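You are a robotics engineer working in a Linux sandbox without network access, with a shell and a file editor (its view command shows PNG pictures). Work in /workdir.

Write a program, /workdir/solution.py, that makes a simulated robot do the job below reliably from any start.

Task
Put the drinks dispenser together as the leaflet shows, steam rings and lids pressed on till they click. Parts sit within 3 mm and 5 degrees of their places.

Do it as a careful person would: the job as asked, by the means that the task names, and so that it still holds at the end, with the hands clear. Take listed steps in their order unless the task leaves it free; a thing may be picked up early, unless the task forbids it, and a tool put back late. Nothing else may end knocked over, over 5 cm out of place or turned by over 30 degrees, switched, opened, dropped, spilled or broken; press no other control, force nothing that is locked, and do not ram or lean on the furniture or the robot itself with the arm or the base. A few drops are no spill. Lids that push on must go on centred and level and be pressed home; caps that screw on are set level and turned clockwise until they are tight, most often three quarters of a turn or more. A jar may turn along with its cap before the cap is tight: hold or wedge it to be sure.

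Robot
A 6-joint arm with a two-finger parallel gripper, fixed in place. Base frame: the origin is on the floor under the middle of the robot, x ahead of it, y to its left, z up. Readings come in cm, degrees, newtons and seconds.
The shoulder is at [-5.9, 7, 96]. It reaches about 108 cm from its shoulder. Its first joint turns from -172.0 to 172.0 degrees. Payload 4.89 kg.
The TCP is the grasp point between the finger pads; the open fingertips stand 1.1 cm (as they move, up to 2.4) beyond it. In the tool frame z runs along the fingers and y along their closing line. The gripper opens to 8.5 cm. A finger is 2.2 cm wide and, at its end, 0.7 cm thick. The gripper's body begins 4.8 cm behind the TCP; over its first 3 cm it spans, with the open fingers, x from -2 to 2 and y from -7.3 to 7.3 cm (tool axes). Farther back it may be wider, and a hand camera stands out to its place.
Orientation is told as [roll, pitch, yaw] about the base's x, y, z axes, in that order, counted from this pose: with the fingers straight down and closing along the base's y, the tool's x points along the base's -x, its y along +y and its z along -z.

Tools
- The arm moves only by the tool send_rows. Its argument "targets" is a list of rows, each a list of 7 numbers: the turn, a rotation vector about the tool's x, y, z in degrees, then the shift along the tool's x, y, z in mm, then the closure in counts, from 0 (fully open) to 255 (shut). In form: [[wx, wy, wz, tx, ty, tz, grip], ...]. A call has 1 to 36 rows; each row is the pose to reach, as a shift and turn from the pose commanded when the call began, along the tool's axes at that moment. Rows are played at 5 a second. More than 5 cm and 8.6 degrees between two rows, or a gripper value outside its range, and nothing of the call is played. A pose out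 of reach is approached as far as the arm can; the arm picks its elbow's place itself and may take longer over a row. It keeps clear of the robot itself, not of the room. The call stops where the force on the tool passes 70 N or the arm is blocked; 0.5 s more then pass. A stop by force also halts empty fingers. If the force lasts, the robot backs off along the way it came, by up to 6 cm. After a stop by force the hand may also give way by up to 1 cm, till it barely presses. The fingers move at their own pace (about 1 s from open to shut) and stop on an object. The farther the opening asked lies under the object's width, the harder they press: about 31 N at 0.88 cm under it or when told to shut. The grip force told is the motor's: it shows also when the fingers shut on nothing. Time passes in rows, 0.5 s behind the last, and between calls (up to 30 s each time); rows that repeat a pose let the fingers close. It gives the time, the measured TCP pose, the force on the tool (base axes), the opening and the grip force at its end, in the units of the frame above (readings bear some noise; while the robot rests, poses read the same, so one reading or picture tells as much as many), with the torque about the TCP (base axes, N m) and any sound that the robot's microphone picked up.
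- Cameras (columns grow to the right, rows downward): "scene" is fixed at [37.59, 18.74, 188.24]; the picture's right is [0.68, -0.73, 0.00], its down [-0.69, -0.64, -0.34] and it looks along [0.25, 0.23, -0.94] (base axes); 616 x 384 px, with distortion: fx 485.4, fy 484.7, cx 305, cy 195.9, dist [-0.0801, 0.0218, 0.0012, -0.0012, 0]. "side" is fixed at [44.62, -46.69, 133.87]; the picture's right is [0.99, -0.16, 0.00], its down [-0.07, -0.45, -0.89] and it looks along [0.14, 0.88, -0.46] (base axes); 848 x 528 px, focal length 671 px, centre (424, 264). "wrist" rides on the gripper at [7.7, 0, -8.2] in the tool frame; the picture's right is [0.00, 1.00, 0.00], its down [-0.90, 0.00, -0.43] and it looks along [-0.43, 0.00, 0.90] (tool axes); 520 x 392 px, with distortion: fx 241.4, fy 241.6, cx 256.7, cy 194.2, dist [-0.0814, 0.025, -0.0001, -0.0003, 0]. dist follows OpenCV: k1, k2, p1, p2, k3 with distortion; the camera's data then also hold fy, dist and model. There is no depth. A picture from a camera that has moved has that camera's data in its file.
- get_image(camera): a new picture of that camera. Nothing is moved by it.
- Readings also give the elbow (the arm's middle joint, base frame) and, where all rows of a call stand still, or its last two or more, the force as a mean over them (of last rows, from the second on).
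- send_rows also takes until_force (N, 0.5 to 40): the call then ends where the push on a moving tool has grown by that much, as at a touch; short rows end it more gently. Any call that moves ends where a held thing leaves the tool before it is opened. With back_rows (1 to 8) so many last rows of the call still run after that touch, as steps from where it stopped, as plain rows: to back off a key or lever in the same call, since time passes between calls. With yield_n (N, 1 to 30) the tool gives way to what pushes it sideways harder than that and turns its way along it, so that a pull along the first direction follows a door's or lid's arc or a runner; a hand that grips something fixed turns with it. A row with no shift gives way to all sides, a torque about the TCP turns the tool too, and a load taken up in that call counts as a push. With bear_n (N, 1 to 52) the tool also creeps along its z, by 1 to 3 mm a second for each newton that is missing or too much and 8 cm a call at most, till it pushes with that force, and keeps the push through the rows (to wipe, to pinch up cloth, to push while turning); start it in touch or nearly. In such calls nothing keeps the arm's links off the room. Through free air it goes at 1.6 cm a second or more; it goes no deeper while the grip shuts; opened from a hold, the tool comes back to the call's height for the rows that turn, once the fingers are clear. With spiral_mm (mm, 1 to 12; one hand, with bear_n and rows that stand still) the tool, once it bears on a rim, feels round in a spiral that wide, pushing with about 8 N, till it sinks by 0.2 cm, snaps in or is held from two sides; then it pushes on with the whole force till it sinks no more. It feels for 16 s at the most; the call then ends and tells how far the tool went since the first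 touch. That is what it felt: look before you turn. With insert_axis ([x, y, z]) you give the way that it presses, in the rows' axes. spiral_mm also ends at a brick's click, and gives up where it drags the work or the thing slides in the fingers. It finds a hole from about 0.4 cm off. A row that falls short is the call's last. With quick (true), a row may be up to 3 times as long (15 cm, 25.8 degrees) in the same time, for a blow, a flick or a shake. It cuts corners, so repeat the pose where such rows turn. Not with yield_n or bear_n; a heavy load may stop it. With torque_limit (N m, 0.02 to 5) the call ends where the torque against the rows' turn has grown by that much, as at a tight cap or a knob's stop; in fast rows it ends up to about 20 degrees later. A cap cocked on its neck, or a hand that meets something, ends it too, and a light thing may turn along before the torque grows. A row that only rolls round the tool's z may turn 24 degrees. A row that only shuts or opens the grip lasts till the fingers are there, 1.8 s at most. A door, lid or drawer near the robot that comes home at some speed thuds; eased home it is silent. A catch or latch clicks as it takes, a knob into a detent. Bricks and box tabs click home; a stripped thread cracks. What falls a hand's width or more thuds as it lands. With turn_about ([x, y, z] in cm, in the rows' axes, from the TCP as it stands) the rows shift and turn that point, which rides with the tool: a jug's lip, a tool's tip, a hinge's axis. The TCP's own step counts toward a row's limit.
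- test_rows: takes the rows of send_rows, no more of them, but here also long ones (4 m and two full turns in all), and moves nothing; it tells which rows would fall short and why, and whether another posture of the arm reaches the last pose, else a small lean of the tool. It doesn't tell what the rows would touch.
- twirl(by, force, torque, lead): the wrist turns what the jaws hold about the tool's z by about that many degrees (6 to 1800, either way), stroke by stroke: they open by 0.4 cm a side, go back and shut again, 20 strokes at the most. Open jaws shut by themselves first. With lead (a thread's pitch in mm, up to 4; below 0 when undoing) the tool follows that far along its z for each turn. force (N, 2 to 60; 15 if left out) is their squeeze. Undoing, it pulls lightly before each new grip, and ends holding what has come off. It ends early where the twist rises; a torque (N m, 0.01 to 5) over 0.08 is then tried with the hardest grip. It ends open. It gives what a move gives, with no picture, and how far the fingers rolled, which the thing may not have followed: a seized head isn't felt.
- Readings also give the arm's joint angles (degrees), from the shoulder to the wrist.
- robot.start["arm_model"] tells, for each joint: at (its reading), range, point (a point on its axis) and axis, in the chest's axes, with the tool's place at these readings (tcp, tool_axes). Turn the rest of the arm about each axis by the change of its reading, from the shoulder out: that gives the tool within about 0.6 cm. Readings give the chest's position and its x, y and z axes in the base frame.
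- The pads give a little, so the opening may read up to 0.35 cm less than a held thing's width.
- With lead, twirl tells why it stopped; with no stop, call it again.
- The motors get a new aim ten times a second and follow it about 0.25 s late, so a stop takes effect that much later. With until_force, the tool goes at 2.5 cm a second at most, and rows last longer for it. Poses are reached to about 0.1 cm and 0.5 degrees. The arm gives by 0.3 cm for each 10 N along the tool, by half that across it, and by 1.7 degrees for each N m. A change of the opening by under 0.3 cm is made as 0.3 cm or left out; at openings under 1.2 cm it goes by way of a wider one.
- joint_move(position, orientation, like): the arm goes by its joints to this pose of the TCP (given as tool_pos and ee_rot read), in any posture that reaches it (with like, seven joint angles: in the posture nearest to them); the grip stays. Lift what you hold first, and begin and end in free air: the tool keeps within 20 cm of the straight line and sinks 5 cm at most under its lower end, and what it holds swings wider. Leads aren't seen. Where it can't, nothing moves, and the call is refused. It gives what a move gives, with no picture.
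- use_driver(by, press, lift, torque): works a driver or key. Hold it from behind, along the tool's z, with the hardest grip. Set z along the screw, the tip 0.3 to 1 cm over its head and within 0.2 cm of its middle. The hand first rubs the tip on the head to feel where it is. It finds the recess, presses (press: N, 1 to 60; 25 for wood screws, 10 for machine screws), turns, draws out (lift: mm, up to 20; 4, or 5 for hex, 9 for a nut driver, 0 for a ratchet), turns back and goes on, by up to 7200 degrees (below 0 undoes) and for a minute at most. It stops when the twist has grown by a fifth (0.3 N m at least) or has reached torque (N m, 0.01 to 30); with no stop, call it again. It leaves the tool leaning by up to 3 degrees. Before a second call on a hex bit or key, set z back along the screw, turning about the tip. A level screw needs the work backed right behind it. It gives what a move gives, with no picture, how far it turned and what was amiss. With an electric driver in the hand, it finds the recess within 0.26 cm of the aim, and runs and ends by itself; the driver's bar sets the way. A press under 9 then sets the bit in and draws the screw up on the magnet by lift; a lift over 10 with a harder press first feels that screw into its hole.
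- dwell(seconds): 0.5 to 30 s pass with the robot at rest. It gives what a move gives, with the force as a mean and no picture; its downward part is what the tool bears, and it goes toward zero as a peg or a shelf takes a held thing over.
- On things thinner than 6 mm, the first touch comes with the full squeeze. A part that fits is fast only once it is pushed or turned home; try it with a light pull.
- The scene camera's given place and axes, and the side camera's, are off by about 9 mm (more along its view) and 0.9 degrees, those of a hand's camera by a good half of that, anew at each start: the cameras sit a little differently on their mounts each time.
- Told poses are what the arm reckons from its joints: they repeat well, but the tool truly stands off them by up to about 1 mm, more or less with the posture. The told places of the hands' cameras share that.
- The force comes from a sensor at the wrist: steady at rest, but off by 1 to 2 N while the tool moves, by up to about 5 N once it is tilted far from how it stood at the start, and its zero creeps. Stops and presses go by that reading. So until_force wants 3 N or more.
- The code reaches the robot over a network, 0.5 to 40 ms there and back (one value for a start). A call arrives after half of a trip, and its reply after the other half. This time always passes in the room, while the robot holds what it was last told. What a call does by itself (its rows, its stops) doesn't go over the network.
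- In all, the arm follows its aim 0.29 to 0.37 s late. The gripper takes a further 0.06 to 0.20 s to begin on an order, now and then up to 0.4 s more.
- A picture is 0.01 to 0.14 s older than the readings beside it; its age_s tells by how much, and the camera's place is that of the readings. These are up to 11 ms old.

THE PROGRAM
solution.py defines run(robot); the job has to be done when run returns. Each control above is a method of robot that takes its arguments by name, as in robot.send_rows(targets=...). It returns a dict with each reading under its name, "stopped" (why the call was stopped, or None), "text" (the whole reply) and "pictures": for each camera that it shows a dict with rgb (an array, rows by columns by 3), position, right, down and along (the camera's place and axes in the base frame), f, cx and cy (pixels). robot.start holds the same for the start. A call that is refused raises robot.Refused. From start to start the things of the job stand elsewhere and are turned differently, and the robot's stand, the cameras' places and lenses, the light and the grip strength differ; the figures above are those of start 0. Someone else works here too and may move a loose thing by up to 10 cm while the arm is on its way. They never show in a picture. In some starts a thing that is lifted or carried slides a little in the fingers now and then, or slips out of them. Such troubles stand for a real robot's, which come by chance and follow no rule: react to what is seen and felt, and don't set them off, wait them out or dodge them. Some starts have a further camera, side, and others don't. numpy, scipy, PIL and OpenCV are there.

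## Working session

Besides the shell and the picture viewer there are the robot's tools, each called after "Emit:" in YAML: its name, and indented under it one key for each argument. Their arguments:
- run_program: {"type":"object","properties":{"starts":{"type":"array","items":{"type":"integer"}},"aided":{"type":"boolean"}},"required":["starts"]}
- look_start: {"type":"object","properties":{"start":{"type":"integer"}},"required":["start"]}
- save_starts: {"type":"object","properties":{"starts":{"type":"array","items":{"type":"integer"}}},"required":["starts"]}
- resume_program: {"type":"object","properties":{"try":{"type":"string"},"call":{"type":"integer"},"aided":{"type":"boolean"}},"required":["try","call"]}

Start 0 reads:
t: 0.0
tool_pos: [17.88, 46.72, 106.96]
ee_rot: [0.0, 0.0, 0.0]
ft_force: [0.0, 0.0, 0.0]
moment: [0.0, 0.0, 0.0]
gripper_width: 8.51
gripper_force: 0.1
joint angles: [59.6, -3.0, 0.0, 103.7, 100.7, 90.0, 59.6]
elbow: [4.3, -1.61, 138.4]
chest position: [-0.01, -0.0, 96.0]
chest axes: [[1.0, 0.0, 0.0], [0.0, 1.0, 0.0], [0.0, 0.0, 1.0]]
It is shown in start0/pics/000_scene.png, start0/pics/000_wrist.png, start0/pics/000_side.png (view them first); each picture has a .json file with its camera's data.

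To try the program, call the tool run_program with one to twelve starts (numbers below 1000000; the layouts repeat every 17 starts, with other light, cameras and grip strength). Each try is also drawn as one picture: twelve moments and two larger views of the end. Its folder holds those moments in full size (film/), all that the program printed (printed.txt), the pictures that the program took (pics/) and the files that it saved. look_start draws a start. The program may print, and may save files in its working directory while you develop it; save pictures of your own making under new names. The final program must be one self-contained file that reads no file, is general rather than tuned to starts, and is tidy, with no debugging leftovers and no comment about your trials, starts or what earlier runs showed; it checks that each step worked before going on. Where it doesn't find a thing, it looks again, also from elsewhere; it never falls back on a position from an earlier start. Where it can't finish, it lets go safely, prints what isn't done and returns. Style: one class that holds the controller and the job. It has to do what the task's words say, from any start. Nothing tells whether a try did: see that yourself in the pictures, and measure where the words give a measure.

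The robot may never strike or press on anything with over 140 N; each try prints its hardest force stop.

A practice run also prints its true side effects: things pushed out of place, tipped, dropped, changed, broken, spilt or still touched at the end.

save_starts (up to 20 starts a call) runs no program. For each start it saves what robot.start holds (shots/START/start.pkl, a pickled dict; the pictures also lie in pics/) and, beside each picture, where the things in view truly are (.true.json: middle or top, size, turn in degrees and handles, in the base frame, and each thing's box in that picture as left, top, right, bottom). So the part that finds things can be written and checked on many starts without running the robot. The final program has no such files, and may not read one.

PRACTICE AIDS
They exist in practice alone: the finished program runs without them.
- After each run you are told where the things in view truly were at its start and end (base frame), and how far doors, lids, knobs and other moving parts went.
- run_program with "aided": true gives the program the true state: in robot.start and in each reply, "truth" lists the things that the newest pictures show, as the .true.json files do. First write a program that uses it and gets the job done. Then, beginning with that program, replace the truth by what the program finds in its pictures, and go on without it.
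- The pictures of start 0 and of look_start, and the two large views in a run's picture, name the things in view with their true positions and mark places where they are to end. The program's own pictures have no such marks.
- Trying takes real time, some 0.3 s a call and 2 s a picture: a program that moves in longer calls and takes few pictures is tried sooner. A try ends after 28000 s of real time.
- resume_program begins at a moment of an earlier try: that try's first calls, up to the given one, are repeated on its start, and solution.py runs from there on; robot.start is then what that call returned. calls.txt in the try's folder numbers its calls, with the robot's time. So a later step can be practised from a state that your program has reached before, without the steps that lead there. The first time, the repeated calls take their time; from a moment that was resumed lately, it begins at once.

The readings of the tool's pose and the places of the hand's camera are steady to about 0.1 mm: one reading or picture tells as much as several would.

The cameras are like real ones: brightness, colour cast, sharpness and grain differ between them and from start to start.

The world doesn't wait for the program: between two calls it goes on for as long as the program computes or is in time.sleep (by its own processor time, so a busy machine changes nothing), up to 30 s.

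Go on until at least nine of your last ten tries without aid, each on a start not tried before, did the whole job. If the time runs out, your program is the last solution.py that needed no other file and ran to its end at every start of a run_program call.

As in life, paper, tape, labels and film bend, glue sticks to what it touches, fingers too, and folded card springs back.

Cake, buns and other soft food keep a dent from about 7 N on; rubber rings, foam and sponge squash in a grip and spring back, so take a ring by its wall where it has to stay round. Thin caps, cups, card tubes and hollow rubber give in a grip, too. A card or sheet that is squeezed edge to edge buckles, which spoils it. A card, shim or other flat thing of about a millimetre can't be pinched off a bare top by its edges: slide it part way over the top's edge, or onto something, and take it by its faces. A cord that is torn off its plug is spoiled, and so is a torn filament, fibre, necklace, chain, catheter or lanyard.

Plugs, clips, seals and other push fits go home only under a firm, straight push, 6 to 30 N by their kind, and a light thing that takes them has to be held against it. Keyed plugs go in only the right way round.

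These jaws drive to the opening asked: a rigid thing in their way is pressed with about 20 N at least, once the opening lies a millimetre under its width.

```bash
cd /workdir; ls -laR . | head -50; cat start0/pics/*.json
```

```text
.:
total 16
drwxr-xr-x  4 agent agent 4096 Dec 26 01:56 .
drwxr-xr-x 22 root  root  4096 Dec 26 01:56 ..
drwxr-xr-x  2 agent agent 4096 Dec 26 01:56 pics
drwxr-xr-x  3 agent agent 4096 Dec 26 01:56 start0

./pics:
total 8
drwxr-xr-x 2 agent agent 4096 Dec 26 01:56 .
drwxr-xr-x 4 agent agent 4096 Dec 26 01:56 ..

./start0:
total 12
drwxr-xr-x 3 agent agent 4096 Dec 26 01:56 .
drwxr-xr-x 4 agent agent 4096 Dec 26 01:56 ..
drwxr-xr-x 2 agent agent 4096 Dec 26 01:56 pics

./start0/pics:
total 1336
drwxr-xr-x 2 agent agent   4096 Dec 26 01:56 .
drwxr-xr-x 3 agent agent   4096 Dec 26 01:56 ..
-rw-r--r-- 1 agent agent    275 Jan  1  1970 000_scene.json
-rw-r--r-- 1 agent agent 319411 Jan  1  1970 000_scene.png
-rw-r--r-- 1 agent agent    196 Jan  1  1970 000_side.json
-rw-r--r-- 1 agent agent 714497 Jan  1  1970 000_side.png
-rw-r--r-- 1 agent agent    271 Jan  1  1970 000_wrist.json
-rw-r--r-- 1 agent agent 309083 Jan  1  1970 000_wrist.png
{"position": [37.59, 18.74, 188.24], "right": [0.6798, -0.7334, 0.0], "down": [-0.6907, -0.6402, -0.3361], "along": [0.2465, 0.2285, -0.9418], "f": 485.4, "cx": 305.0, "cy": 195.9, "fy": 484.7, "dist": [-0.0801, 0.0218, 0.0012, -0.0012, 0], "model": "radial", "age_s": 0.109}{"position": [44.62, -46.69, 133.87], "right": [0.9877, -0.1563, 0.0], "down": [-0.0719, -0.4541, -0.8881], "along": [0.1388, 0.8771, -0.4597], "f": 670.9, "cx": 424.0, "cy": 264.0, "age_s": 0.12}{"position": [10.2, 46.74, 115.1], "right": [-0.0005, 1.0, -0.0001], "down": [0.9031, 0.0005, 0.4294], "along": [0.4294, 0.0002, -0.9031], "f": 241.4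, "cx": 256.7, "cy": 194.2, "fy": 241.6, "dist": [-0.0814, 0.025, -0.0001, -0.0003, 0], "model": "radial", "age_s": 0.119}
```

View /workdir/start0/pics/000_scene.png

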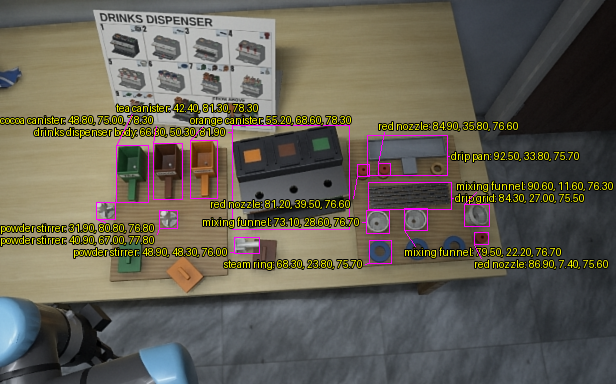

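View /workdir/start0/pics/000_wrist.png

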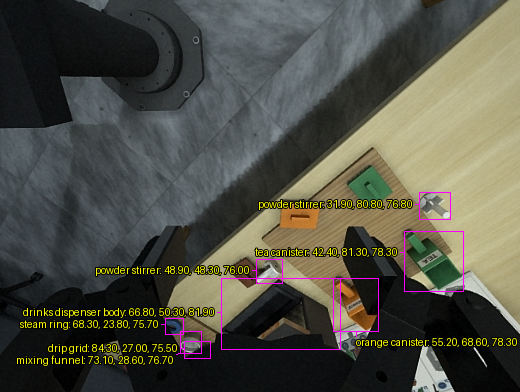

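View /workdir/start0/pics/000_side.png

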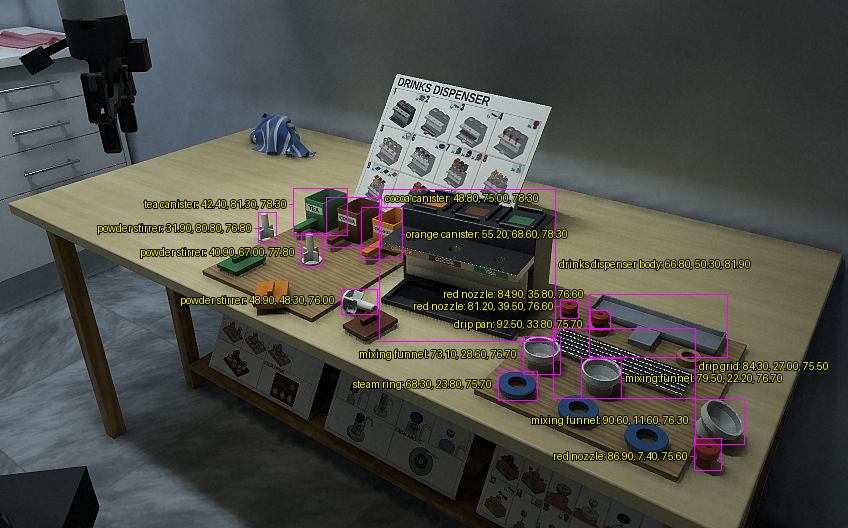

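Emit:
save_starts:
  starts: [0,1,2,3,4,5,6,7,8,9,10,11,12,13,14,15,16]

```text
shots/0: start.pkl, pics/000_scene.true.json, pics/000_wrist.true.json, pics/000_side.true.json
shots/1: start.pkl, pics/000_scene.true.json, pics/000_wrist.true.json, pics/000_side.true.json
shots/2: start.pkl, pics/000_scene.true.json, pics/000_wrist.true.json, pics/000_side.true.json
shots/3: start.pkl, pics/000_scene.true.json, pics/000_wrist.true.json, pics/000_side.true.json
shots/4: start.pkl, pics/000_scene.true.json, pics/000_wrist.true.json, pics/000_side.true.json
shots/5: start.pkl, pics/000_scene.true.json, pics/000_wrist.true.json, pics/000_side.true.json
shots/6: start.pkl, pics/000_scene.true.json, pics/000_wrist.true.json, pics/000_side.true.json
shots/7: start.pkl, pics/000_scene.true.json, pics/000_wrist.true.json, pics/000_side.true.json
shots/8: start.pkl, pics/000_scene.true.json, pics/000_wrist.true.json, pics/000_side.true.json
shots/9: start.pkl, pics/000_scene.true.json, pics/000_wrist.true.json, pics/000_side.true.json
shots/10: start.pkl, pics/000_scene.true.json, pics/000_wrist.true.json, pics/000_side.true.json
shots/11: start.pkl, pics/000_scene.true.json, pics/000_wrist.true.json, pics/000_side.true.json
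shots/12: start.pkl, pics/000_scene.true.json, pics/000_wrist.true.json, pics/000_side.true.json
shots/13: start.pkl, pics/000_scene.true.json, pics/000_wrist.true.json, pics/000_side.true.json
shots/14: start.pkl, pics/000_scene.true.json, pics/000_wrist.true.json, pics/000_side.true.json
shots/15: start.pkl, pics/000_scene.true.json, pics/000_wrist.true.json, pics/000_side.true.json
shots/16: start.pkl, pics/000_scene.true.json, pics/000_wrist.true.json, pics/000_side.true.json
```

```bash
cd /workdir; ls -R . | head -60; nproc; free -g; python3 -c "import sys,numpy,scipy,cv2;print(sys.version,numpy.__version__,scipy.__version__,cv2.__version__)"; pip list 2>/dev/null
```

```text
.:
pics
shots
start0

./pics:

./shots:
0
1
10
11
12
13
14
15
16
2
3
4
5
6
7
8
9

./shots/0:
pics
start.pkl

./shots/0/pics:
000_scene.json
000_scene.png
000_scene.true.json
000_side.json
000_side.png
000_side.true.json
000_wrist.json
000_wrist.png
000_wrist.true.json

./shots/1:
pics
start.pkl

./shots/1/pics:
000_scene.json
000_scene.png
000_scene.true.json
000_side.json
000_side.png
000_side.true.json
000_wrist.json
000_wrist.png
000_wrist.true.json

./shots/10:
pics
start.pkl

2
               total        used        free      shared  buff/cache   available
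Mem:               3           0           3           0           0           3
Swap:              0           0           0
3.13.15 (main, Aug  5 2026, 12:25:43) [GCC 15.3.0] 2.3.5 1.16.1 4.12.0
```

```bash
cd /workdir; cat shots/0/pics/000_scene.true.json; echo; python3 -c "
import pickle
d=pickle.load(open('shots/0/start.pkl','rb'))
for k,v in d.items():
    if k=='pictures':
        for c,p in v.items(): print(c,{a:(b.shape if hasattr(b,'shape') else b) for a,b in p.items()})
    else: print(k,repr(v))
"
```

```text
{"time_s": 0.0, "things": [{"name": "drinks dispenser body", "centre": [66.8, 50.3, 81.9], "size": [24.0, 16.6, 15.8], "yaw": -38.0, "tilt": 0, "foot_top_z": [74.0, 89.8], "box": [232, 125, 349, 229]}, {"name": "drip pan", "centre": [92.5, 33.8, 75.7], "size": [20.0, 10.0, 1.4], "yaw": -45.0, "tilt": 0, "foot_top_z": [75.0, 76.4], "box": [367, 135, 447, 175]}, {"name": "drip grid", "centre": [84.3, 27.0, 75.5], "size": [20.0, 5.6, 1.1], "yaw": -45.0, "tilt": 0, "foot_top_z": [75.0, 76.1], "box": [368, 182, 451, 209]}, {"name": "red nozzle", "centre": [81.2, 39.5, 76.6], "size": [2.8, 2.8, 3.2], "yaw": -45.0, "tilt": 0, "foot_top_z": [75.0, 78.2], "box": [357, 164, 369, 176]}, {"name": "mixing funnel", "centre": [73.1, 28.6, 76.7], "size": [5.2, 5.2, 3.4], "yaw": -45.0, "tilt": 0, "foot_top_z": [75.0, 78.4], "box": [366, 210, 389, 233]}, {"name": "orange canister", "centre": [55.2, 68.6, 78.3], "size": [5.4, 12.8, 6.6], "yaw": -45.0, "tilt": 0, "foot_top_z": [75.0, 81.6], "box": [190, 140, 217, 198]}, {"name": "powder stirrer", "centre": [31.9, 80.8, 76.8], "size": [3.8, 3.8, 5.7], "yaw": -39.0, "tilt": 0, "foot_top_z": [74.0, 79.7], "box": [96, 202, 115, 219]}, {"name": "red nozzle", "centre": [84.9, 35.8, 76.6], "size": [2.8, 2.8, 3.2], "yaw": -45.0,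 "tilt": 0, "foot_top_z": [75.0, 78.2], "box": [378, 163, 390, 175]}, {"name": "mixing funnel", "centre": [79.5, 22.2, 76.7], "size": [5.2, 5.2, 3.4], "yaw": -45.0, "tilt": 0, "foot_top_z": [75.0, 78.4], "box": [404, 208, 427, 230]}, {"name": "cocoa canister", "centre": [48.8, 75.0, 78.3], "size": [5.4, 12.8, 6.6], "yaw": -45.0, "tilt": 0, "foot_top_z": [75.0, 81.6], "box": [153, 143, 182, 199]}, {"name": "powder stirrer", "centre": [40.9, 67.0, 77.8], "size": [3.8, 3.8, 5.7], "yaw": -45.0, "tilt": 0, "foot_top_z": [75.0, 80.7], "box": [159, 210, 177, 228]}, {"name": "red nozzle", "centre": [86.9, 7.4, 75.6], "size": [2.8, 2.8, 3.2], "yaw": 99.0, "tilt": 0, "foot_top_z": [74.0, 77.2], "box": [474, 232, 488, 244]}, {"name": "mixing funnel", "centre": [90.6, 11.6, 76.3], "size": [5.2, 5.2, 3.4], "yaw": -129.0, "tilt": 24, "foot_top_z": [73.5, 79.0], "box": [464, 204, 489, 226]}, {"name": "tea canister", "centre": [42.4, 81.3, 78.3], "size": [5.4, 12.8, 6.6], "yaw": -45.0, "tilt": 0, "foot_top_z": [75.0, 81.6], "box": [116, 145, 148, 202]}, {"name": "powder stirrer", "centre": [48.9, 48.3, 76.0], "size": [3.8, 3.8, 5.7], "yaw": -132.0, "tilt": 86, "foot_top_z": [73.1, 78.9], "box": [234, 237, 259, 253]}, {"name": "steam ring", "centre": [68.3, 23.8, 75.7], "size": [5.2, 5.2, 1.4], "yaw": -45.0, "tilt": 0, "foot_top_z": [75.0, 76.4], "box": [369, 240, 391, 263]}]}
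stopped None
text 't: 0.0\ntool_pos: [17.88, 46.72, 106.96]\nee_rot: [0.0, 0.0, 0.0]\nft_force: [0.0, 0.0, 0.0]\nmoment: [0.0, 0.0, 0.0]\ngripper_width: 8.51\ngripper_force: 0.1\njoint angles: [59.6, -3.0, 0.0, 103.7, 100.7, 90.0, 59.6]\nelbow: [4.3, -1.61, 138.4]\nchest position: [-0.01, -0.0, 96.0]\nchest axes: [[1.0, 0.0, 0.0], [0.0, 1.0, 0.0], [0.0, 0.0, 1.0]]'
t 0.0
tool_pos [17.88, 46.72, 106.96]
ee_rot [0.0, 0.0, 0.0]
ft_force [0.0, 0.0, 0.0]
moment [0.0, 0.0, 0.0]
gripper_width 8.51
gripper_force 0.1
joint angles [59.6, -3.0, 0.0, 103.7, 100.7, 90.0, 59.6]
elbow [4.3, -1.61, 138.4]
chest position [-0.01, -0.0, 96.0]
chest axes [[1.0, 0.0, 0.0], [0.0, 1.0, 0.0], [0.0, 0.0, 1.0]]
scene {'position': (3,), 'right': (3,), 'down': (3,), 'along': (3,), 'f': 485.4, 'cx': 305.0, 'cy': 195.9, 'fy': 484.7, 'dist': (5,), 'model': 'radial', 'age_s': 0.109, 'rgb': (384, 616, 3)}
wrist {'position': (3,), 'right': (3,), 'down': (3,), 'along': (3,), 'f': 241.4, 'cx': 256.7, 'cy': 194.2, 'fy': 241.6, 'dist': (5,), 'model': 'radial', 'age_s': 0.119, 'rgb': (392, 520, 3)}
side {'position': (3,), 'right': (3,), 'down': (3,), 'along': (3,), 'f': 670.9, 'cx': 424.0, 'cy': 264.0, 'age_s': 0.12, 'rgb': (528, 848, 3)}
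arm_model {'at': [59.59, -2.99, 0.0, 103.67, 100.67, 90.01, 59.59], 'range': [[-170.0, 170.0], [-95.0, 112.0], [0.0, 0.0], [2.0, 164.0], [-66.0, 273.0], [-170.0, 170.0], [-175.0, 175.0]], 'point': [[6.0, 0.0, 0.0], [-5.9, 6.98, 0.0], [-5.9, 6.98, 0.0], [4.28, -1.56, 42.44], [23.77, 31.67, 35.18], [12.82, 38.09, 35.18], [17.88, 46.72, 25.17]], 'axis': [[0.0, 0.0, 1.0], [-0.8625, 0.5061, 0.0], [0.0, 0.0, 0.0], [-0.8625, 0.5061, 0.0], [0.8625, -0.5061, 0.0], [-0.5061, -0.8625, 0.0002], [0.0, -0.0003, -1.0]], 'slides': [False, False, False, False, False, False, False], 'tcp': [17.88, 46.71, 10.97], 'tool_axes': [[-1.0, 0.0, 0.0], [0.0, 1.0, -0.0003], [0.0, -0.0003, -1.0]]}
```

```bash
cd /workdir; python3 -c "
import cv2,numpy as np
ims=[cv2.imread(f'shots/{i}/pics/000_scene.png') for i in range(17)]
print([i.shape for i in ims])
for k in range(0,17,6):
    s=ims[k:k+6]
    s=[cv2.resize(i,(616,384)) for i in s]
    while len(s)<6: s.append(np.zeros_like(s[0]))
    cv2.imwrite(f'/tmp/m{k}.png',np.vstack([np.hstack(s[0:2]),np.hstack(s[2:4]),np.hstack(s[4:6])]))
ims=[cv2.imread(f'shots/{i}/pics/000_side.png') for i in range(17)]
print([i.shape for i in ims])
cv2.imwrite('/tmp/s0.png',cv2.resize(ims[0][50:500,180:780],None,fx=2.5,fy=2.5,interpolation=cv2.INTER_CUBIC))
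"
```

```text
[(384, 616, 3), (384, 616, 3), (384, 616, 3), (384, 616, 3), (384, 616, 3), (384, 616, 3), (384, 616, 3), (384, 616, 3), (384, 616, 3), (384, 616, 3), (384, 616, 3), (384, 616, 3), (384, 616, 3), (384, 616, 3), (384, 616, 3), (384, 616, 3), (384, 616, 3)]
[(528, 848, 3), (528, 848, 3), (528, 848, 3), (528, 848, 3), (528, 848, 3), (528, 848, 3), (528, 848, 3), (528, 848, 3), (528, 848, 3), (528, 848, 3), (528, 848, 3), (528, 848, 3), (528, 848, 3), (528, 848, 3), (528, 848, 3), (528, 848, 3), (528, 848, 3)]
```

View /tmp/m0.png

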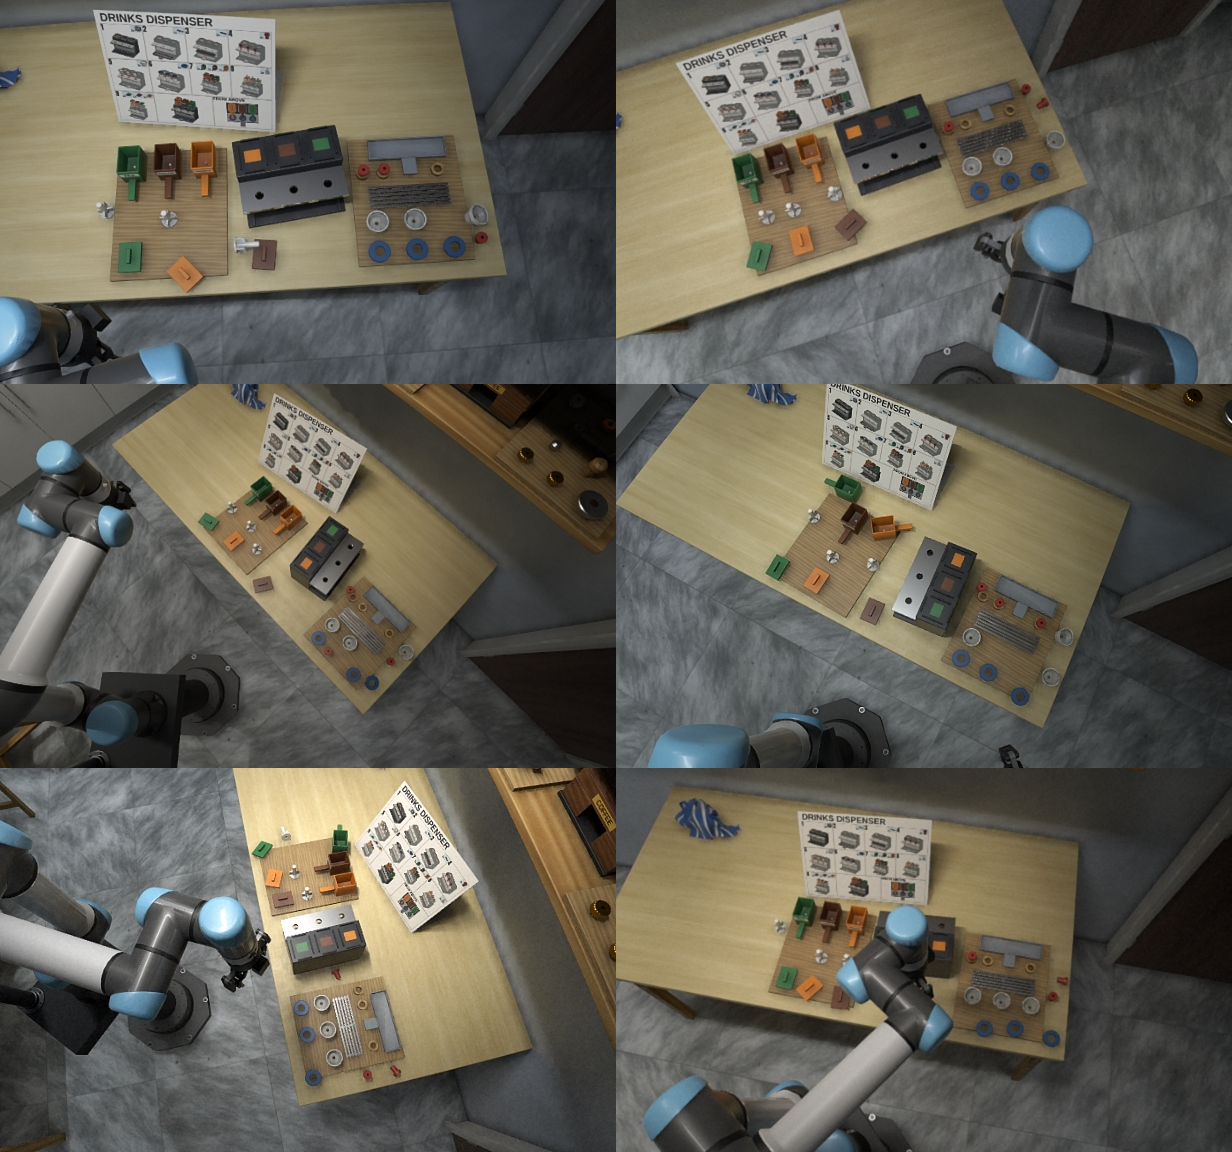

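View /tmp/s0.png

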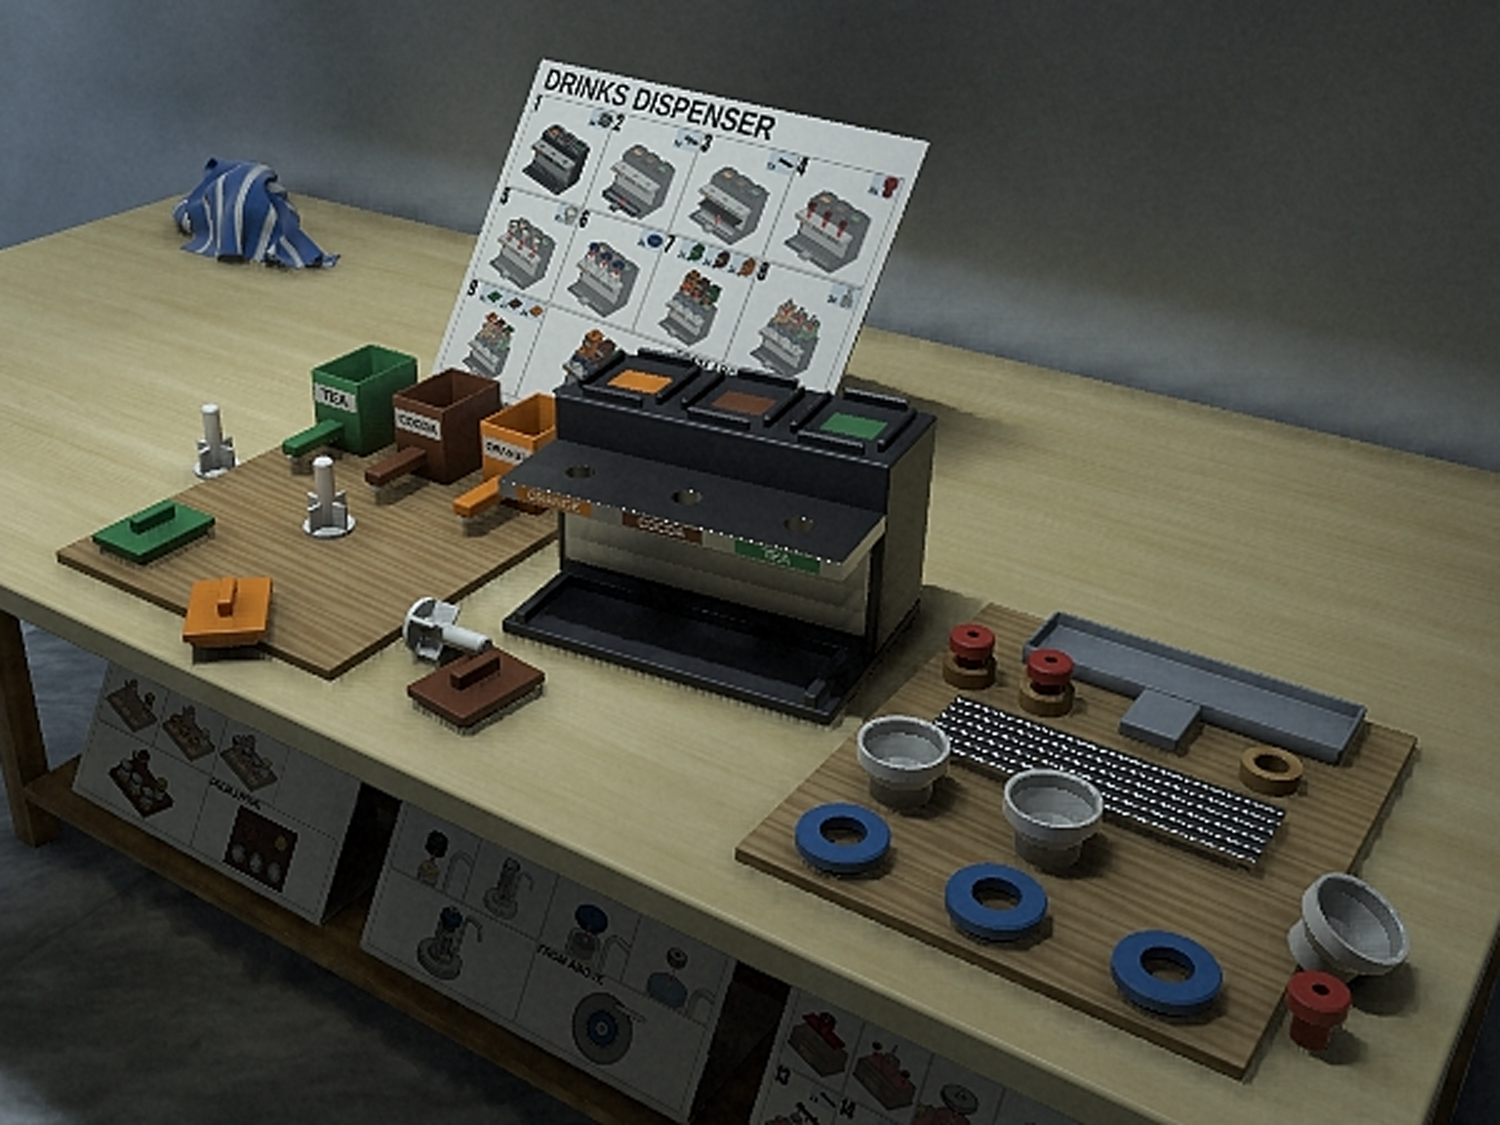

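View /tmp/m6.png

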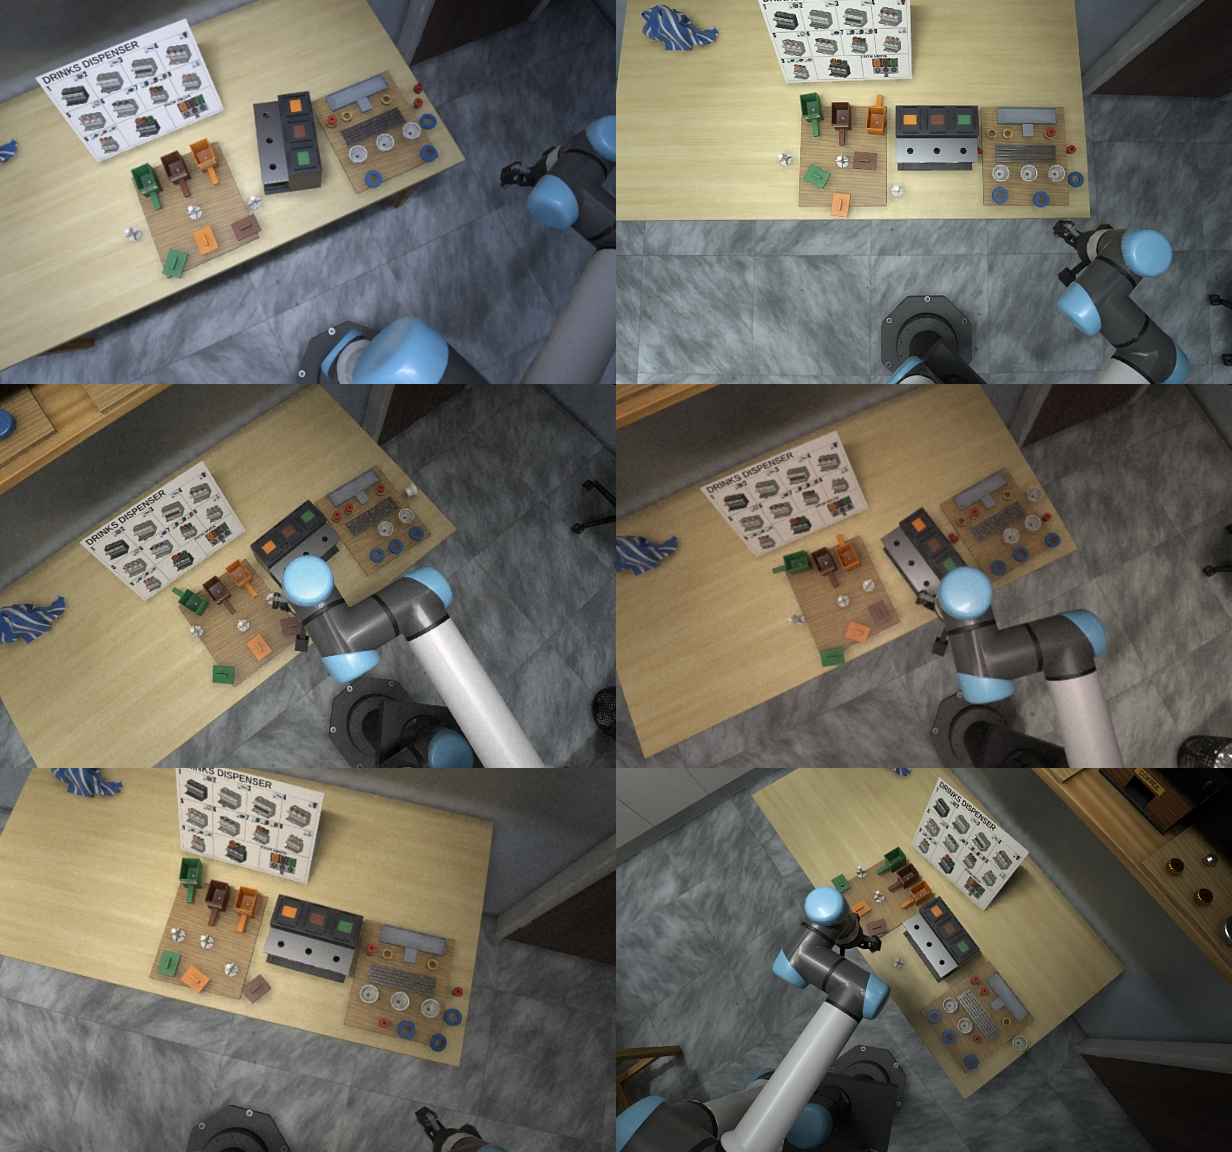

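View /tmp/m12.png

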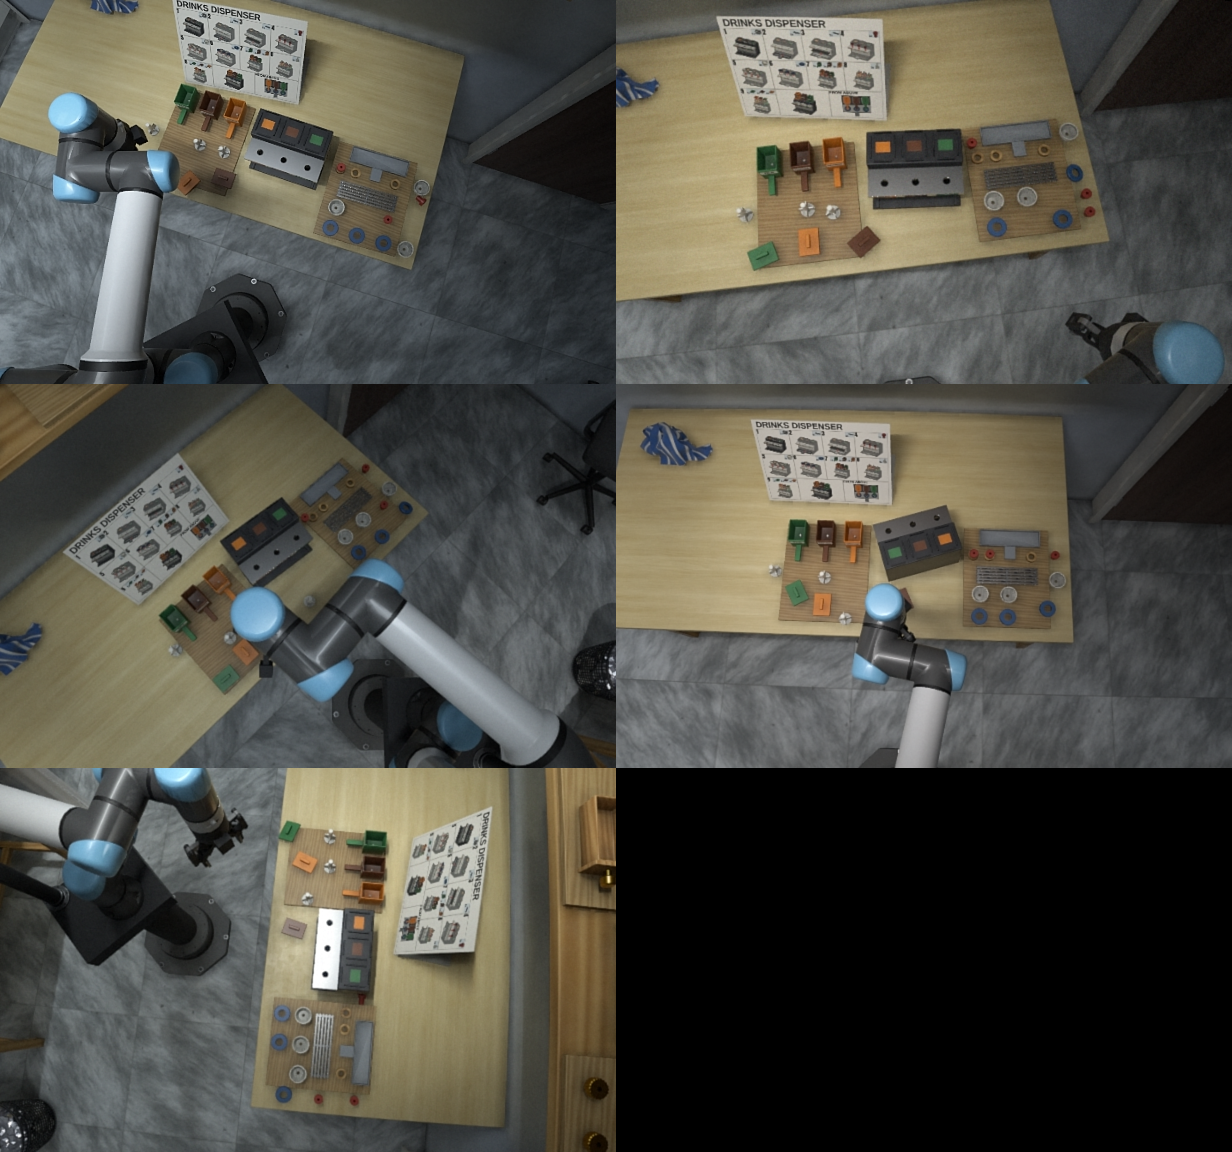

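```bash
cd /workdir; python3 -c "
import json,pickle
for i in range(17):
    d=pickle.load(open(f'shots/{i}/start.pkl','rb'))
    T={}
    for c in ['scene','side','wrist']:
        for t in json.load(open(f'shots/{i}/pics/000_{c}.true.json'))['things']:
            T[(t['name'],tuple(t['centre']))]=t
    b=[t for t in T.values() if 'body' in t['name']]
    print(i,d['tool_pos'],d['ee_rot'],d['chest position'],len(T),[(t['centre'],t['yaw']) for t in b])
    print('    ',[(t['name'][-7:],t['tilt'],t['centre'][2]) for t in T.values() if t['tilt']>0], set(t['name'] for t in T.values())-{'drinks dispenser body','drip pan','drip grid','red nozzle','mixing funnel','powder stirrer','steam ring','tea canister','cocoa canister','orange canister'})
"
```

```text
0 [17.88, 46.72, 106.96] [0.0, 0.0, 0.0] [-0.01, -0.0, 96.0] 16 [([66.8, 50.3, 81.9], -38.0)]
     [(' funnel', 24, 76.3), ('stirrer', 86, 76.0)] set()
1 [40.07, 19.91, 112.54] [0.0, -0.2, 0.1] [-0.0, -0.0, 96.01] 16 [([60.2, 57.6, 81.9], -43.0)]
     [(' nozzle', 76, 75.2)] set()
2 [7.98, 57.13, 111.79] [0.0, 0.0, 0.0] [0.0, -0.01, 96.0] 16 [([67.4, 56.0, 81.9], 54.0)]
     [] set()
3 [55.57, -7.29, 108.66] [0.0, 0.0, 0.0] [0.01, -0.01, 95.99] 16 [([56.3, 42.5, 81.9], -131.0)]
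     [(' funnel', 18, 76.2)] set()
4 [56.06, 28.11, 111.83] [0.0, -0.2, 0.0] [0.0, 0.02, 96.01] 16 [([61.7, 53.6, 81.9], -133.0)]
     [(' nozzle', 77, 75.2), ('stirrer', 101, 75.3), (' nozzle', 77, 75.2)] set()
5 [42.86, 20.99, 112.91] [0.0, -0.1, 0.0] [-0.0, -0.02, 96.0] 16 [([57.2, 41.6, 81.9], 139.0)]
     [(' nozzle', 77, 75.2)] set()
6 [59.05, -9.18, 105.46] [0.0, -0.1, 0.0] [-0.01, -0.01, 95.99] 16 [([60.4, 48.6, 81.9], -152.0)]
     [(' nozzle', 180, 75.6)] set()
7 [56.73, 13.38, 108.02] [0.0, 0.0, 0.0] [0.01, -0.0, 96.0] 16 [([58.5, 57.1, 81.9], -45.0)]
     [(' nozzle', 55, 75.5)] set()
8 [35.36, 39.01, 114.58] [0.0, 0.0, 0.0] [-0.0, -0.0, 95.99] 16 [([60.4, 45.5, 81.9], -42.0)]
     [(' funnel', 72, 76.2)] set()
9 [40.78, 38.45, 115.24] [0.0, 0.0, 0.0] [-0.02, 0.01, 96.0] 16 [([58.2, 50.1, 81.9], -125.0)]
     [(' nozzle', 77, 75.2), ('stirrer', 17, 77.3)] set()
10 [61.87, -4.74, 106.43] [0.0, 0.0, 0.0] [0.01, -0.01, 96.02] 16 [([67.0, 49.7, 81.9], -47.0)]
     [('am ring', 23, 75.4)] set()
11 [56.23, -5.3, 108.6] [0.0, 0.0, 0.0] [-0.02, 0.0, 96.02] 16 [([69.5, -27.9, 81.9], -136.0)]
     [] set()
12 [19.51, 55.34, 106.4] [-0.1, -0.2, 0.4] [0.02, -0.01, 95.99] 16 [([56.0, 46.2, 81.9], -46.0)]
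     [(' nozzle', 76, 75.2)] set()
13 [52.03, -2.17, 113.12] [0.0, -0.1, 0.0] [0.01, -0.01, 95.99] 16 [([66.1, 49.5, 81.9], -50.0)]
     [] set()
14 [27.82, 46.17, 113.26] [-0.2, -0.1, 0.3] [-0.01, -0.0, 96.03] 16 [([57.6, 50.3, 81.9], -51.0)]
     [] set()
15 [44.94, 43.09, 105.83] [0.0, 0.0, 0.0] [0.01, -0.01, 96.0] 16 [([69.6, 61.1, 81.9], 153.0)]
     [] set()
16 [32.1, 31.99, 113.17] [0.1, -0.1, 0.0] [0.01, -0.0, 95.99] 16 [([65.6, 43.0, 81.9], -45.0)]
     [(' nozzle', 76, 75.2)] set()
```

Emit:
look_start:
  start: 4

```text
t: 0.0
tool_pos: [56.06, 28.11, 111.83]
ee_rot: [0.0, -0.2, 0.0]
ft_force: [0.0, 0.0, 0.0]
moment: [0.0, 0.0, 0.0]
gripper_width: 8.52
gripper_force: 0.0
joint angles: [15.8, 9.0, 0.0, 83.9, 93.1, 90.1, 15.8]
elbow: [12.22, 2.5, 138.0]
chest position: [0.0, 0.02, 96.01]
chest axes: [[1.0, 0.0, 0.0], [0.0, 1.0, 0.0], [0.0, 0.0, 1.0]]
pictures: runs/002_start4/pics/000_scene.png, runs/002_start4/pics/000_wrist.png, runs/002_start4/pics/000_side.png
```

View /workdir/runs/002_start4/pics/000_side.png

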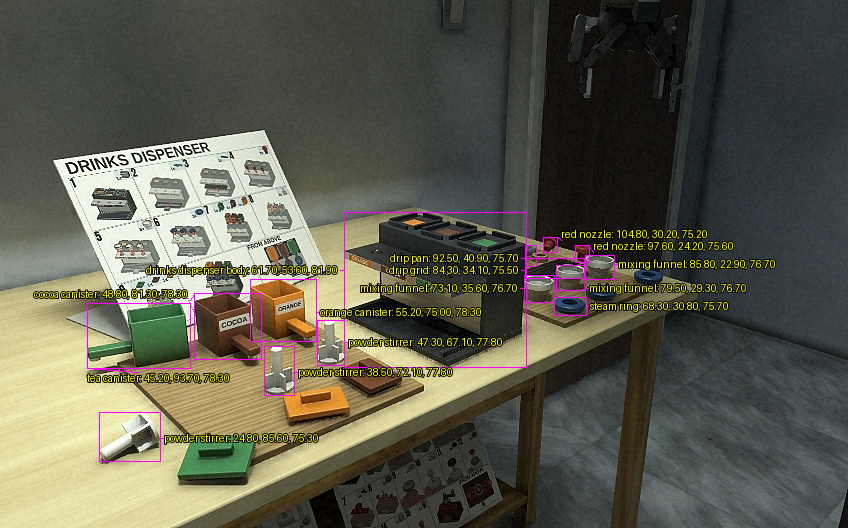

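View /workdir/runs/002_start4/pics/000_wrist.png

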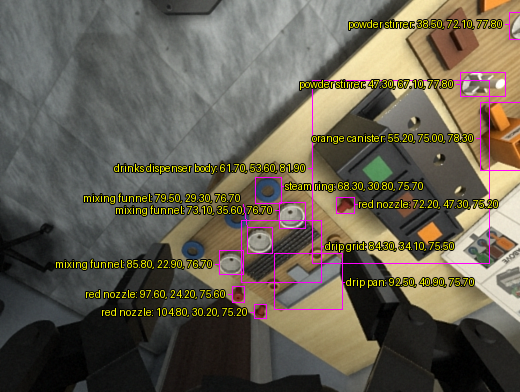

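```bash
cd /workdir; ls -R runs; python3 -c "
import json,pickle
for i in range(17):
    d=pickle.load(open(f'shots/{i}/start.pkl','rb'))
    print(i,[(c,p['position'].round(1).tolist(),p['along'].round(2).tolist(),p['f']) for c,p in d['pictures'].items()])
"
```

```text
runs:
002_start4

runs/002_start4:
pics

runs/002_start4/pics:
000_scene.json
000_scene.png
000_side.json
000_side.png
000_wrist.json
000_wrist.png
0 [('scene', [37.6, 18.7, 188.2], [0.25, 0.23, -0.94], 485.4), ('wrist', [10.2, 46.7, 115.1], [0.43, 0.0, -0.9], 241.4), ('side', [44.6, -46.7, 133.9], [0.14, 0.88, -0.46], 670.9)]
1 [('scene', [26.6, 28.8, 187.8], [0.24, 0.12, -0.96], 424.7), ('wrist', [32.3, 19.9, 120.6], [0.43, 0.0, -0.9], 241.4), ('side', [-38.9, 78.0, 111.9], [0.94, -0.22, -0.27], 647.9)]
2 [('scene', [59.4, 17.1, 192.1], [-0.01, 0.27, -0.96], 313.7), ('wrist', [0.2, 57.2, 119.9], [0.43, -0.0, -0.9], 241.4), ('side', [85.2, -75.9, 145.6], [-0.19, 0.88, -0.44], 725.3)]
3 [('scene', [42.4, 15.2, 195.2], [0.09, 0.26, -0.96], 393.8), ('wrist', [47.8, -7.3, 116.8], [0.43, -0.0, -0.9], 241.4), ('side', [67.8, -59.3, 118.6], [-0.13, 0.94, -0.31], 701.2)]
4 [('scene', [78.1, 17.1, 188.0], [-0.15, 0.24, -0.96], 341.9), ('wrist', [48.4, 28.1, 119.9], [0.43, -0.0, -0.9], 241.4), ('side', [-38.8, 48.6, 118.4], [0.95, 0.06, -0.32], 682.9)]
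5 [('scene', [21.9, -14.6, 217.7], [0.21, 0.33, -0.92], 485.4), ('wrist', [35.1, 21.0, 121.0], [0.43, 0.0, -0.9], 241.4), ('side', [-39.8, 57.3, 130.5], [0.87, -0.19, -0.45], 638.6)]
6 [('scene', [18.4, 27.0, 190.8], [0.26, 0.1, -0.96], 411.8), ('wrist', [51.4, -9.2, 113.6], [0.43, -0.0, -0.9], 241.4), ('side', [-42.3, 49.7, 134.6], [0.88, 0.02, -0.47], 651.1)]
7 [('scene', [33.4, 41.1, 193.8], [0.08, 0.08, -0.99], 372.2), ('wrist', [49.1, 13.4, 116.2], [0.43, -0.0, -0.9], 241.4), ('side', [-43.9, 55.6, 128.5], [0.92, 0.02, -0.39], 700.6)]
8 [('scene', [23.6, 37.6, 193.4], [0.23, 0.03, -0.97], 362.8), ('wrist', [27.7, 39.0, 122.7], [0.43, 0.0, -0.9], 241.4), ('side', [-81.7, 42.9, 120.8], [0.97, 0.02, -0.23], 725.3)]
9 [('scene', [31.6, 43.1, 194.1], [0.18, 0.06, -0.98], 362.3), ('wrist', [33.1, 38.5, 123.4], [0.43, -0.0, -0.9], 241.4), ('side', [50.3, -46.6, 134.9], [0.07, 0.89, -0.46], 701.2)]
10 [('scene', [47.4, 24.1, 193.9], [0.12, 0.19, -0.97], 413.7), ('wrist', [54.2, -4.8, 114.6], [0.43, -0.0, -0.9], 241.4), ('side', [-36.3, 47.7, 122.7], [0.94, -0.01, -0.35], 658.6)]
11 [('scene', [36.4, -26.2, 190.9], [0.2, 0.03, -0.98], 307.7), ('wrist', [48.6, -5.3, 116.7], [0.43, -0.0, -0.9], 241.4), ('side', [76.3, 108.6, 116.5], [-0.06, -0.98, -0.21], 725.3)]
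12 [('scene', [45.6, 13.0, 194.2], [0.08, 0.15, -0.99], 357.4), ('wrist', [11.8, 55.2, 114.5], [0.43, 0.0, -0.9], 241.4), ('side', [-51.1, 63.0, 110.5], [0.95, -0.2, -0.25], 725.3)]
13 [('scene', [37.1, 23.8, 192.4], [0.21, 0.17, -0.96], 449.2), ('wrist', [44.3, -2.2, 121.2], [0.43, -0.0, -0.9], 241.4), ('side', [67.5, -52.4, 126.9], [-0.03, 0.91, -0.41], 648.9)]
14 [('scene', [21.7, 40.4, 188.7], [0.23, 0.0, -0.97], 351.8), ('wrist', [20.1, 46.2, 121.3], [0.43, -0.0, -0.9], 241.4), ('side', [-43.2, 60.8, 114.2], [0.95, -0.13, -0.29], 663.6)]
15 [('scene', [37.5, 24.0, 227.3], [0.17, 0.18, -0.97], 485.4), ('wrist', [37.3, 43.1, 113.9], [0.43, -0.0, -0.9], 241.4), ('side', [-35.2, 62.6, 129.1], [0.91, -0.02, -0.4], 702.5)]
16 [('scene', [73.4, 25.0, 190.8], [-0.1, 0.09, -0.99], 356.5), ('wrist', [24.4, 32.0, 121.3], [0.43, 0.0, -0.9], 241.4), ('side', [57.6, -87.4, 140.5], [0.03, 0.93, -0.38], 725.3)]
```

```bash
mkdir -p /workdir/dev; cd /workdir; cat > dev/base.py <<'EOF'
import numpy as np, cv2, pickle, time
from scipy.spatial.transform import Rotation as Rot
R0=np.diag([-1.,1.,-1.])
def unit(v):
    v=np.asarray(v,float); return v/np.linalg.norm(v)
def rot_of(e): return Rot.from_euler('xyz',e,degrees=True).as_matrix()@R0
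def eul_of(R): return Rot.from_matrix(R@R0.T).as_euler('xyz',degrees=True)
def rv(axis,deg): return Rot.from_rotvec(unit(axis)*np.radians(deg)).as_matrix()
def Rz(d): return rv([0,0,1],d)
CAMP=np.array([7.7,0,-8.2]); CAMR=np.array([[0,1,0],[-.9031,0,-.4294],[-.4294,0,.9031]]).T
class Arm:
    def __init__(s,robot):
        s.r=robot; s.last=robot.start
        s.p=np.array(s.last['tool_pos'],float); s.R=rot_of(s.last['ee_rot']); s.g=0; s.n=0
    def send(s,poses,**k):
        rows=[]
        for p,R,g in poses:
            rows.append([*map(float,np.degrees(Rot.from_matrix(s.R.T@R).as_rotvec())),*map(float,s.R.T@(p-s.p)*10),float(g)])
        o=s.r.send_rows(targets=rows,**k); s.last=o
        s.p,s.R,s.g=poses[-1]
        if o['stopped']:
            print('STOP',o['stopped'])
            s.p=np.array(o['tool_pos'],float); s.R=rot_of(o['ee_rot'])
        return o
    def move(s,p=None,R=None,g=None,step=4.,ang=8.,**k):
        p=s.p if p is None else np.array(p,float); R=s.R if R is None else R; g=s.g if g is None else g
        w=Rot.from_matrix(R@s.R.T).as_rotvec()
        n=int(max(1,np.ceil(np.linalg.norm(p-s.p)/step),np.ceil(np.degrees(np.linalg.norm(w))/ang)))
        P=[(s.p+(p-s.p)*i/n,Rot.from_rotvec(w*i/n).as_matrix()@s.R,g) for i in range(1,n+1)]
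        for i in range(0,n,36):
            o=s.send(P[i:i+36],**k)
            if o['stopped']: break
        return o
    def campose(s,eye,at,down):
        z=unit(np.array(at,float)-eye); x=unit(np.cross(down,z)); y=np.cross(z,x)
        R=np.array([x,y,z]).T@CAMR.T
        R=Rot.from_matrix(R).as_matrix()
        return np.array(eye,float)-R@CAMP,R
    def snap(s,name,cam='wrist'):
        o=s.r.get_image(camera=cam)
        pickle.dump({k:v for k,v in o.items()},open(name+'.pkl','wb'))
        cv2.imwrite(name+'.png',np.asarray(o['pictures'][cam]['rgb'])[:,:,::-1])
        return o
EOF
cat dev/base.py > solution.py; cat >> solution.py <<'EOF'
def run(robot):
    a=Arm(robot)
    print(robot.start.keys()); print(robot.start.get('truth'))
    t=time.time()
    o=a.move([40,50,112],Rz(45)@R0)
    print(time.time()-t,o.keys(),o['text'],type(o['pictures']),list(o['pictures']))
    t=time.time();o=a.snap('a0');print(time.time()-t,o['text'])
    o=a.move([55,70,112]);a.snap('a1');print(o['text'])
    o=a.move([75,25,100]);a.snap('a2');print(o['text'])
    o=a.move([60,45,112]);a.snap('a3');print(o['text'])
EOF
python3 - <<'EOF'
import json,numpy as np,cv2
def ray(c,u,v):
    K=np.array([[c['f'],0,c['cx']],[0,c.get('fy',c['f']),c['cy']],[0,0,1]])
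    x,y=cv2.undistortPoints(np.array([[[u,v]]],float),K,np.array(c.get('dist',[0]*5),float))[0,0]
    d=x*np.array(c['right'])+y*np.array(c['down'])+c['along'];return np.array(c['position']),d/np.linalg.norm(d)
a=json.load(open('/workdir/shots/0/pics/000_scene.json'));b=json.load(open('/workdir/shots/0/pics/000_side.json'))
def tri(*r):
    A=sum(np.eye(3)-np.outer(d,d) for o,d in r);B=sum((np.eye(3)-np.outer(d,d))@o for o,d in r);return np.linalg.solve(A,B)
print(tri(ray(a,94,10),ray(b,397,74)),tri(ray(a,275,19),ray(b,551,107)))
for uv in [(119,123),(274,131)]:
    o,d=ray(a,*uv);print(o+d*(74-o[2])/d[2])
EOF
```

```text
[ 61.4346226  104.24266511 102.65147409] [ 86.72522808  72.49751815 102.17665371]
[48.9003306  97.07619902 74.        ]
[75.26209788 64.77138862 74.        ]
```

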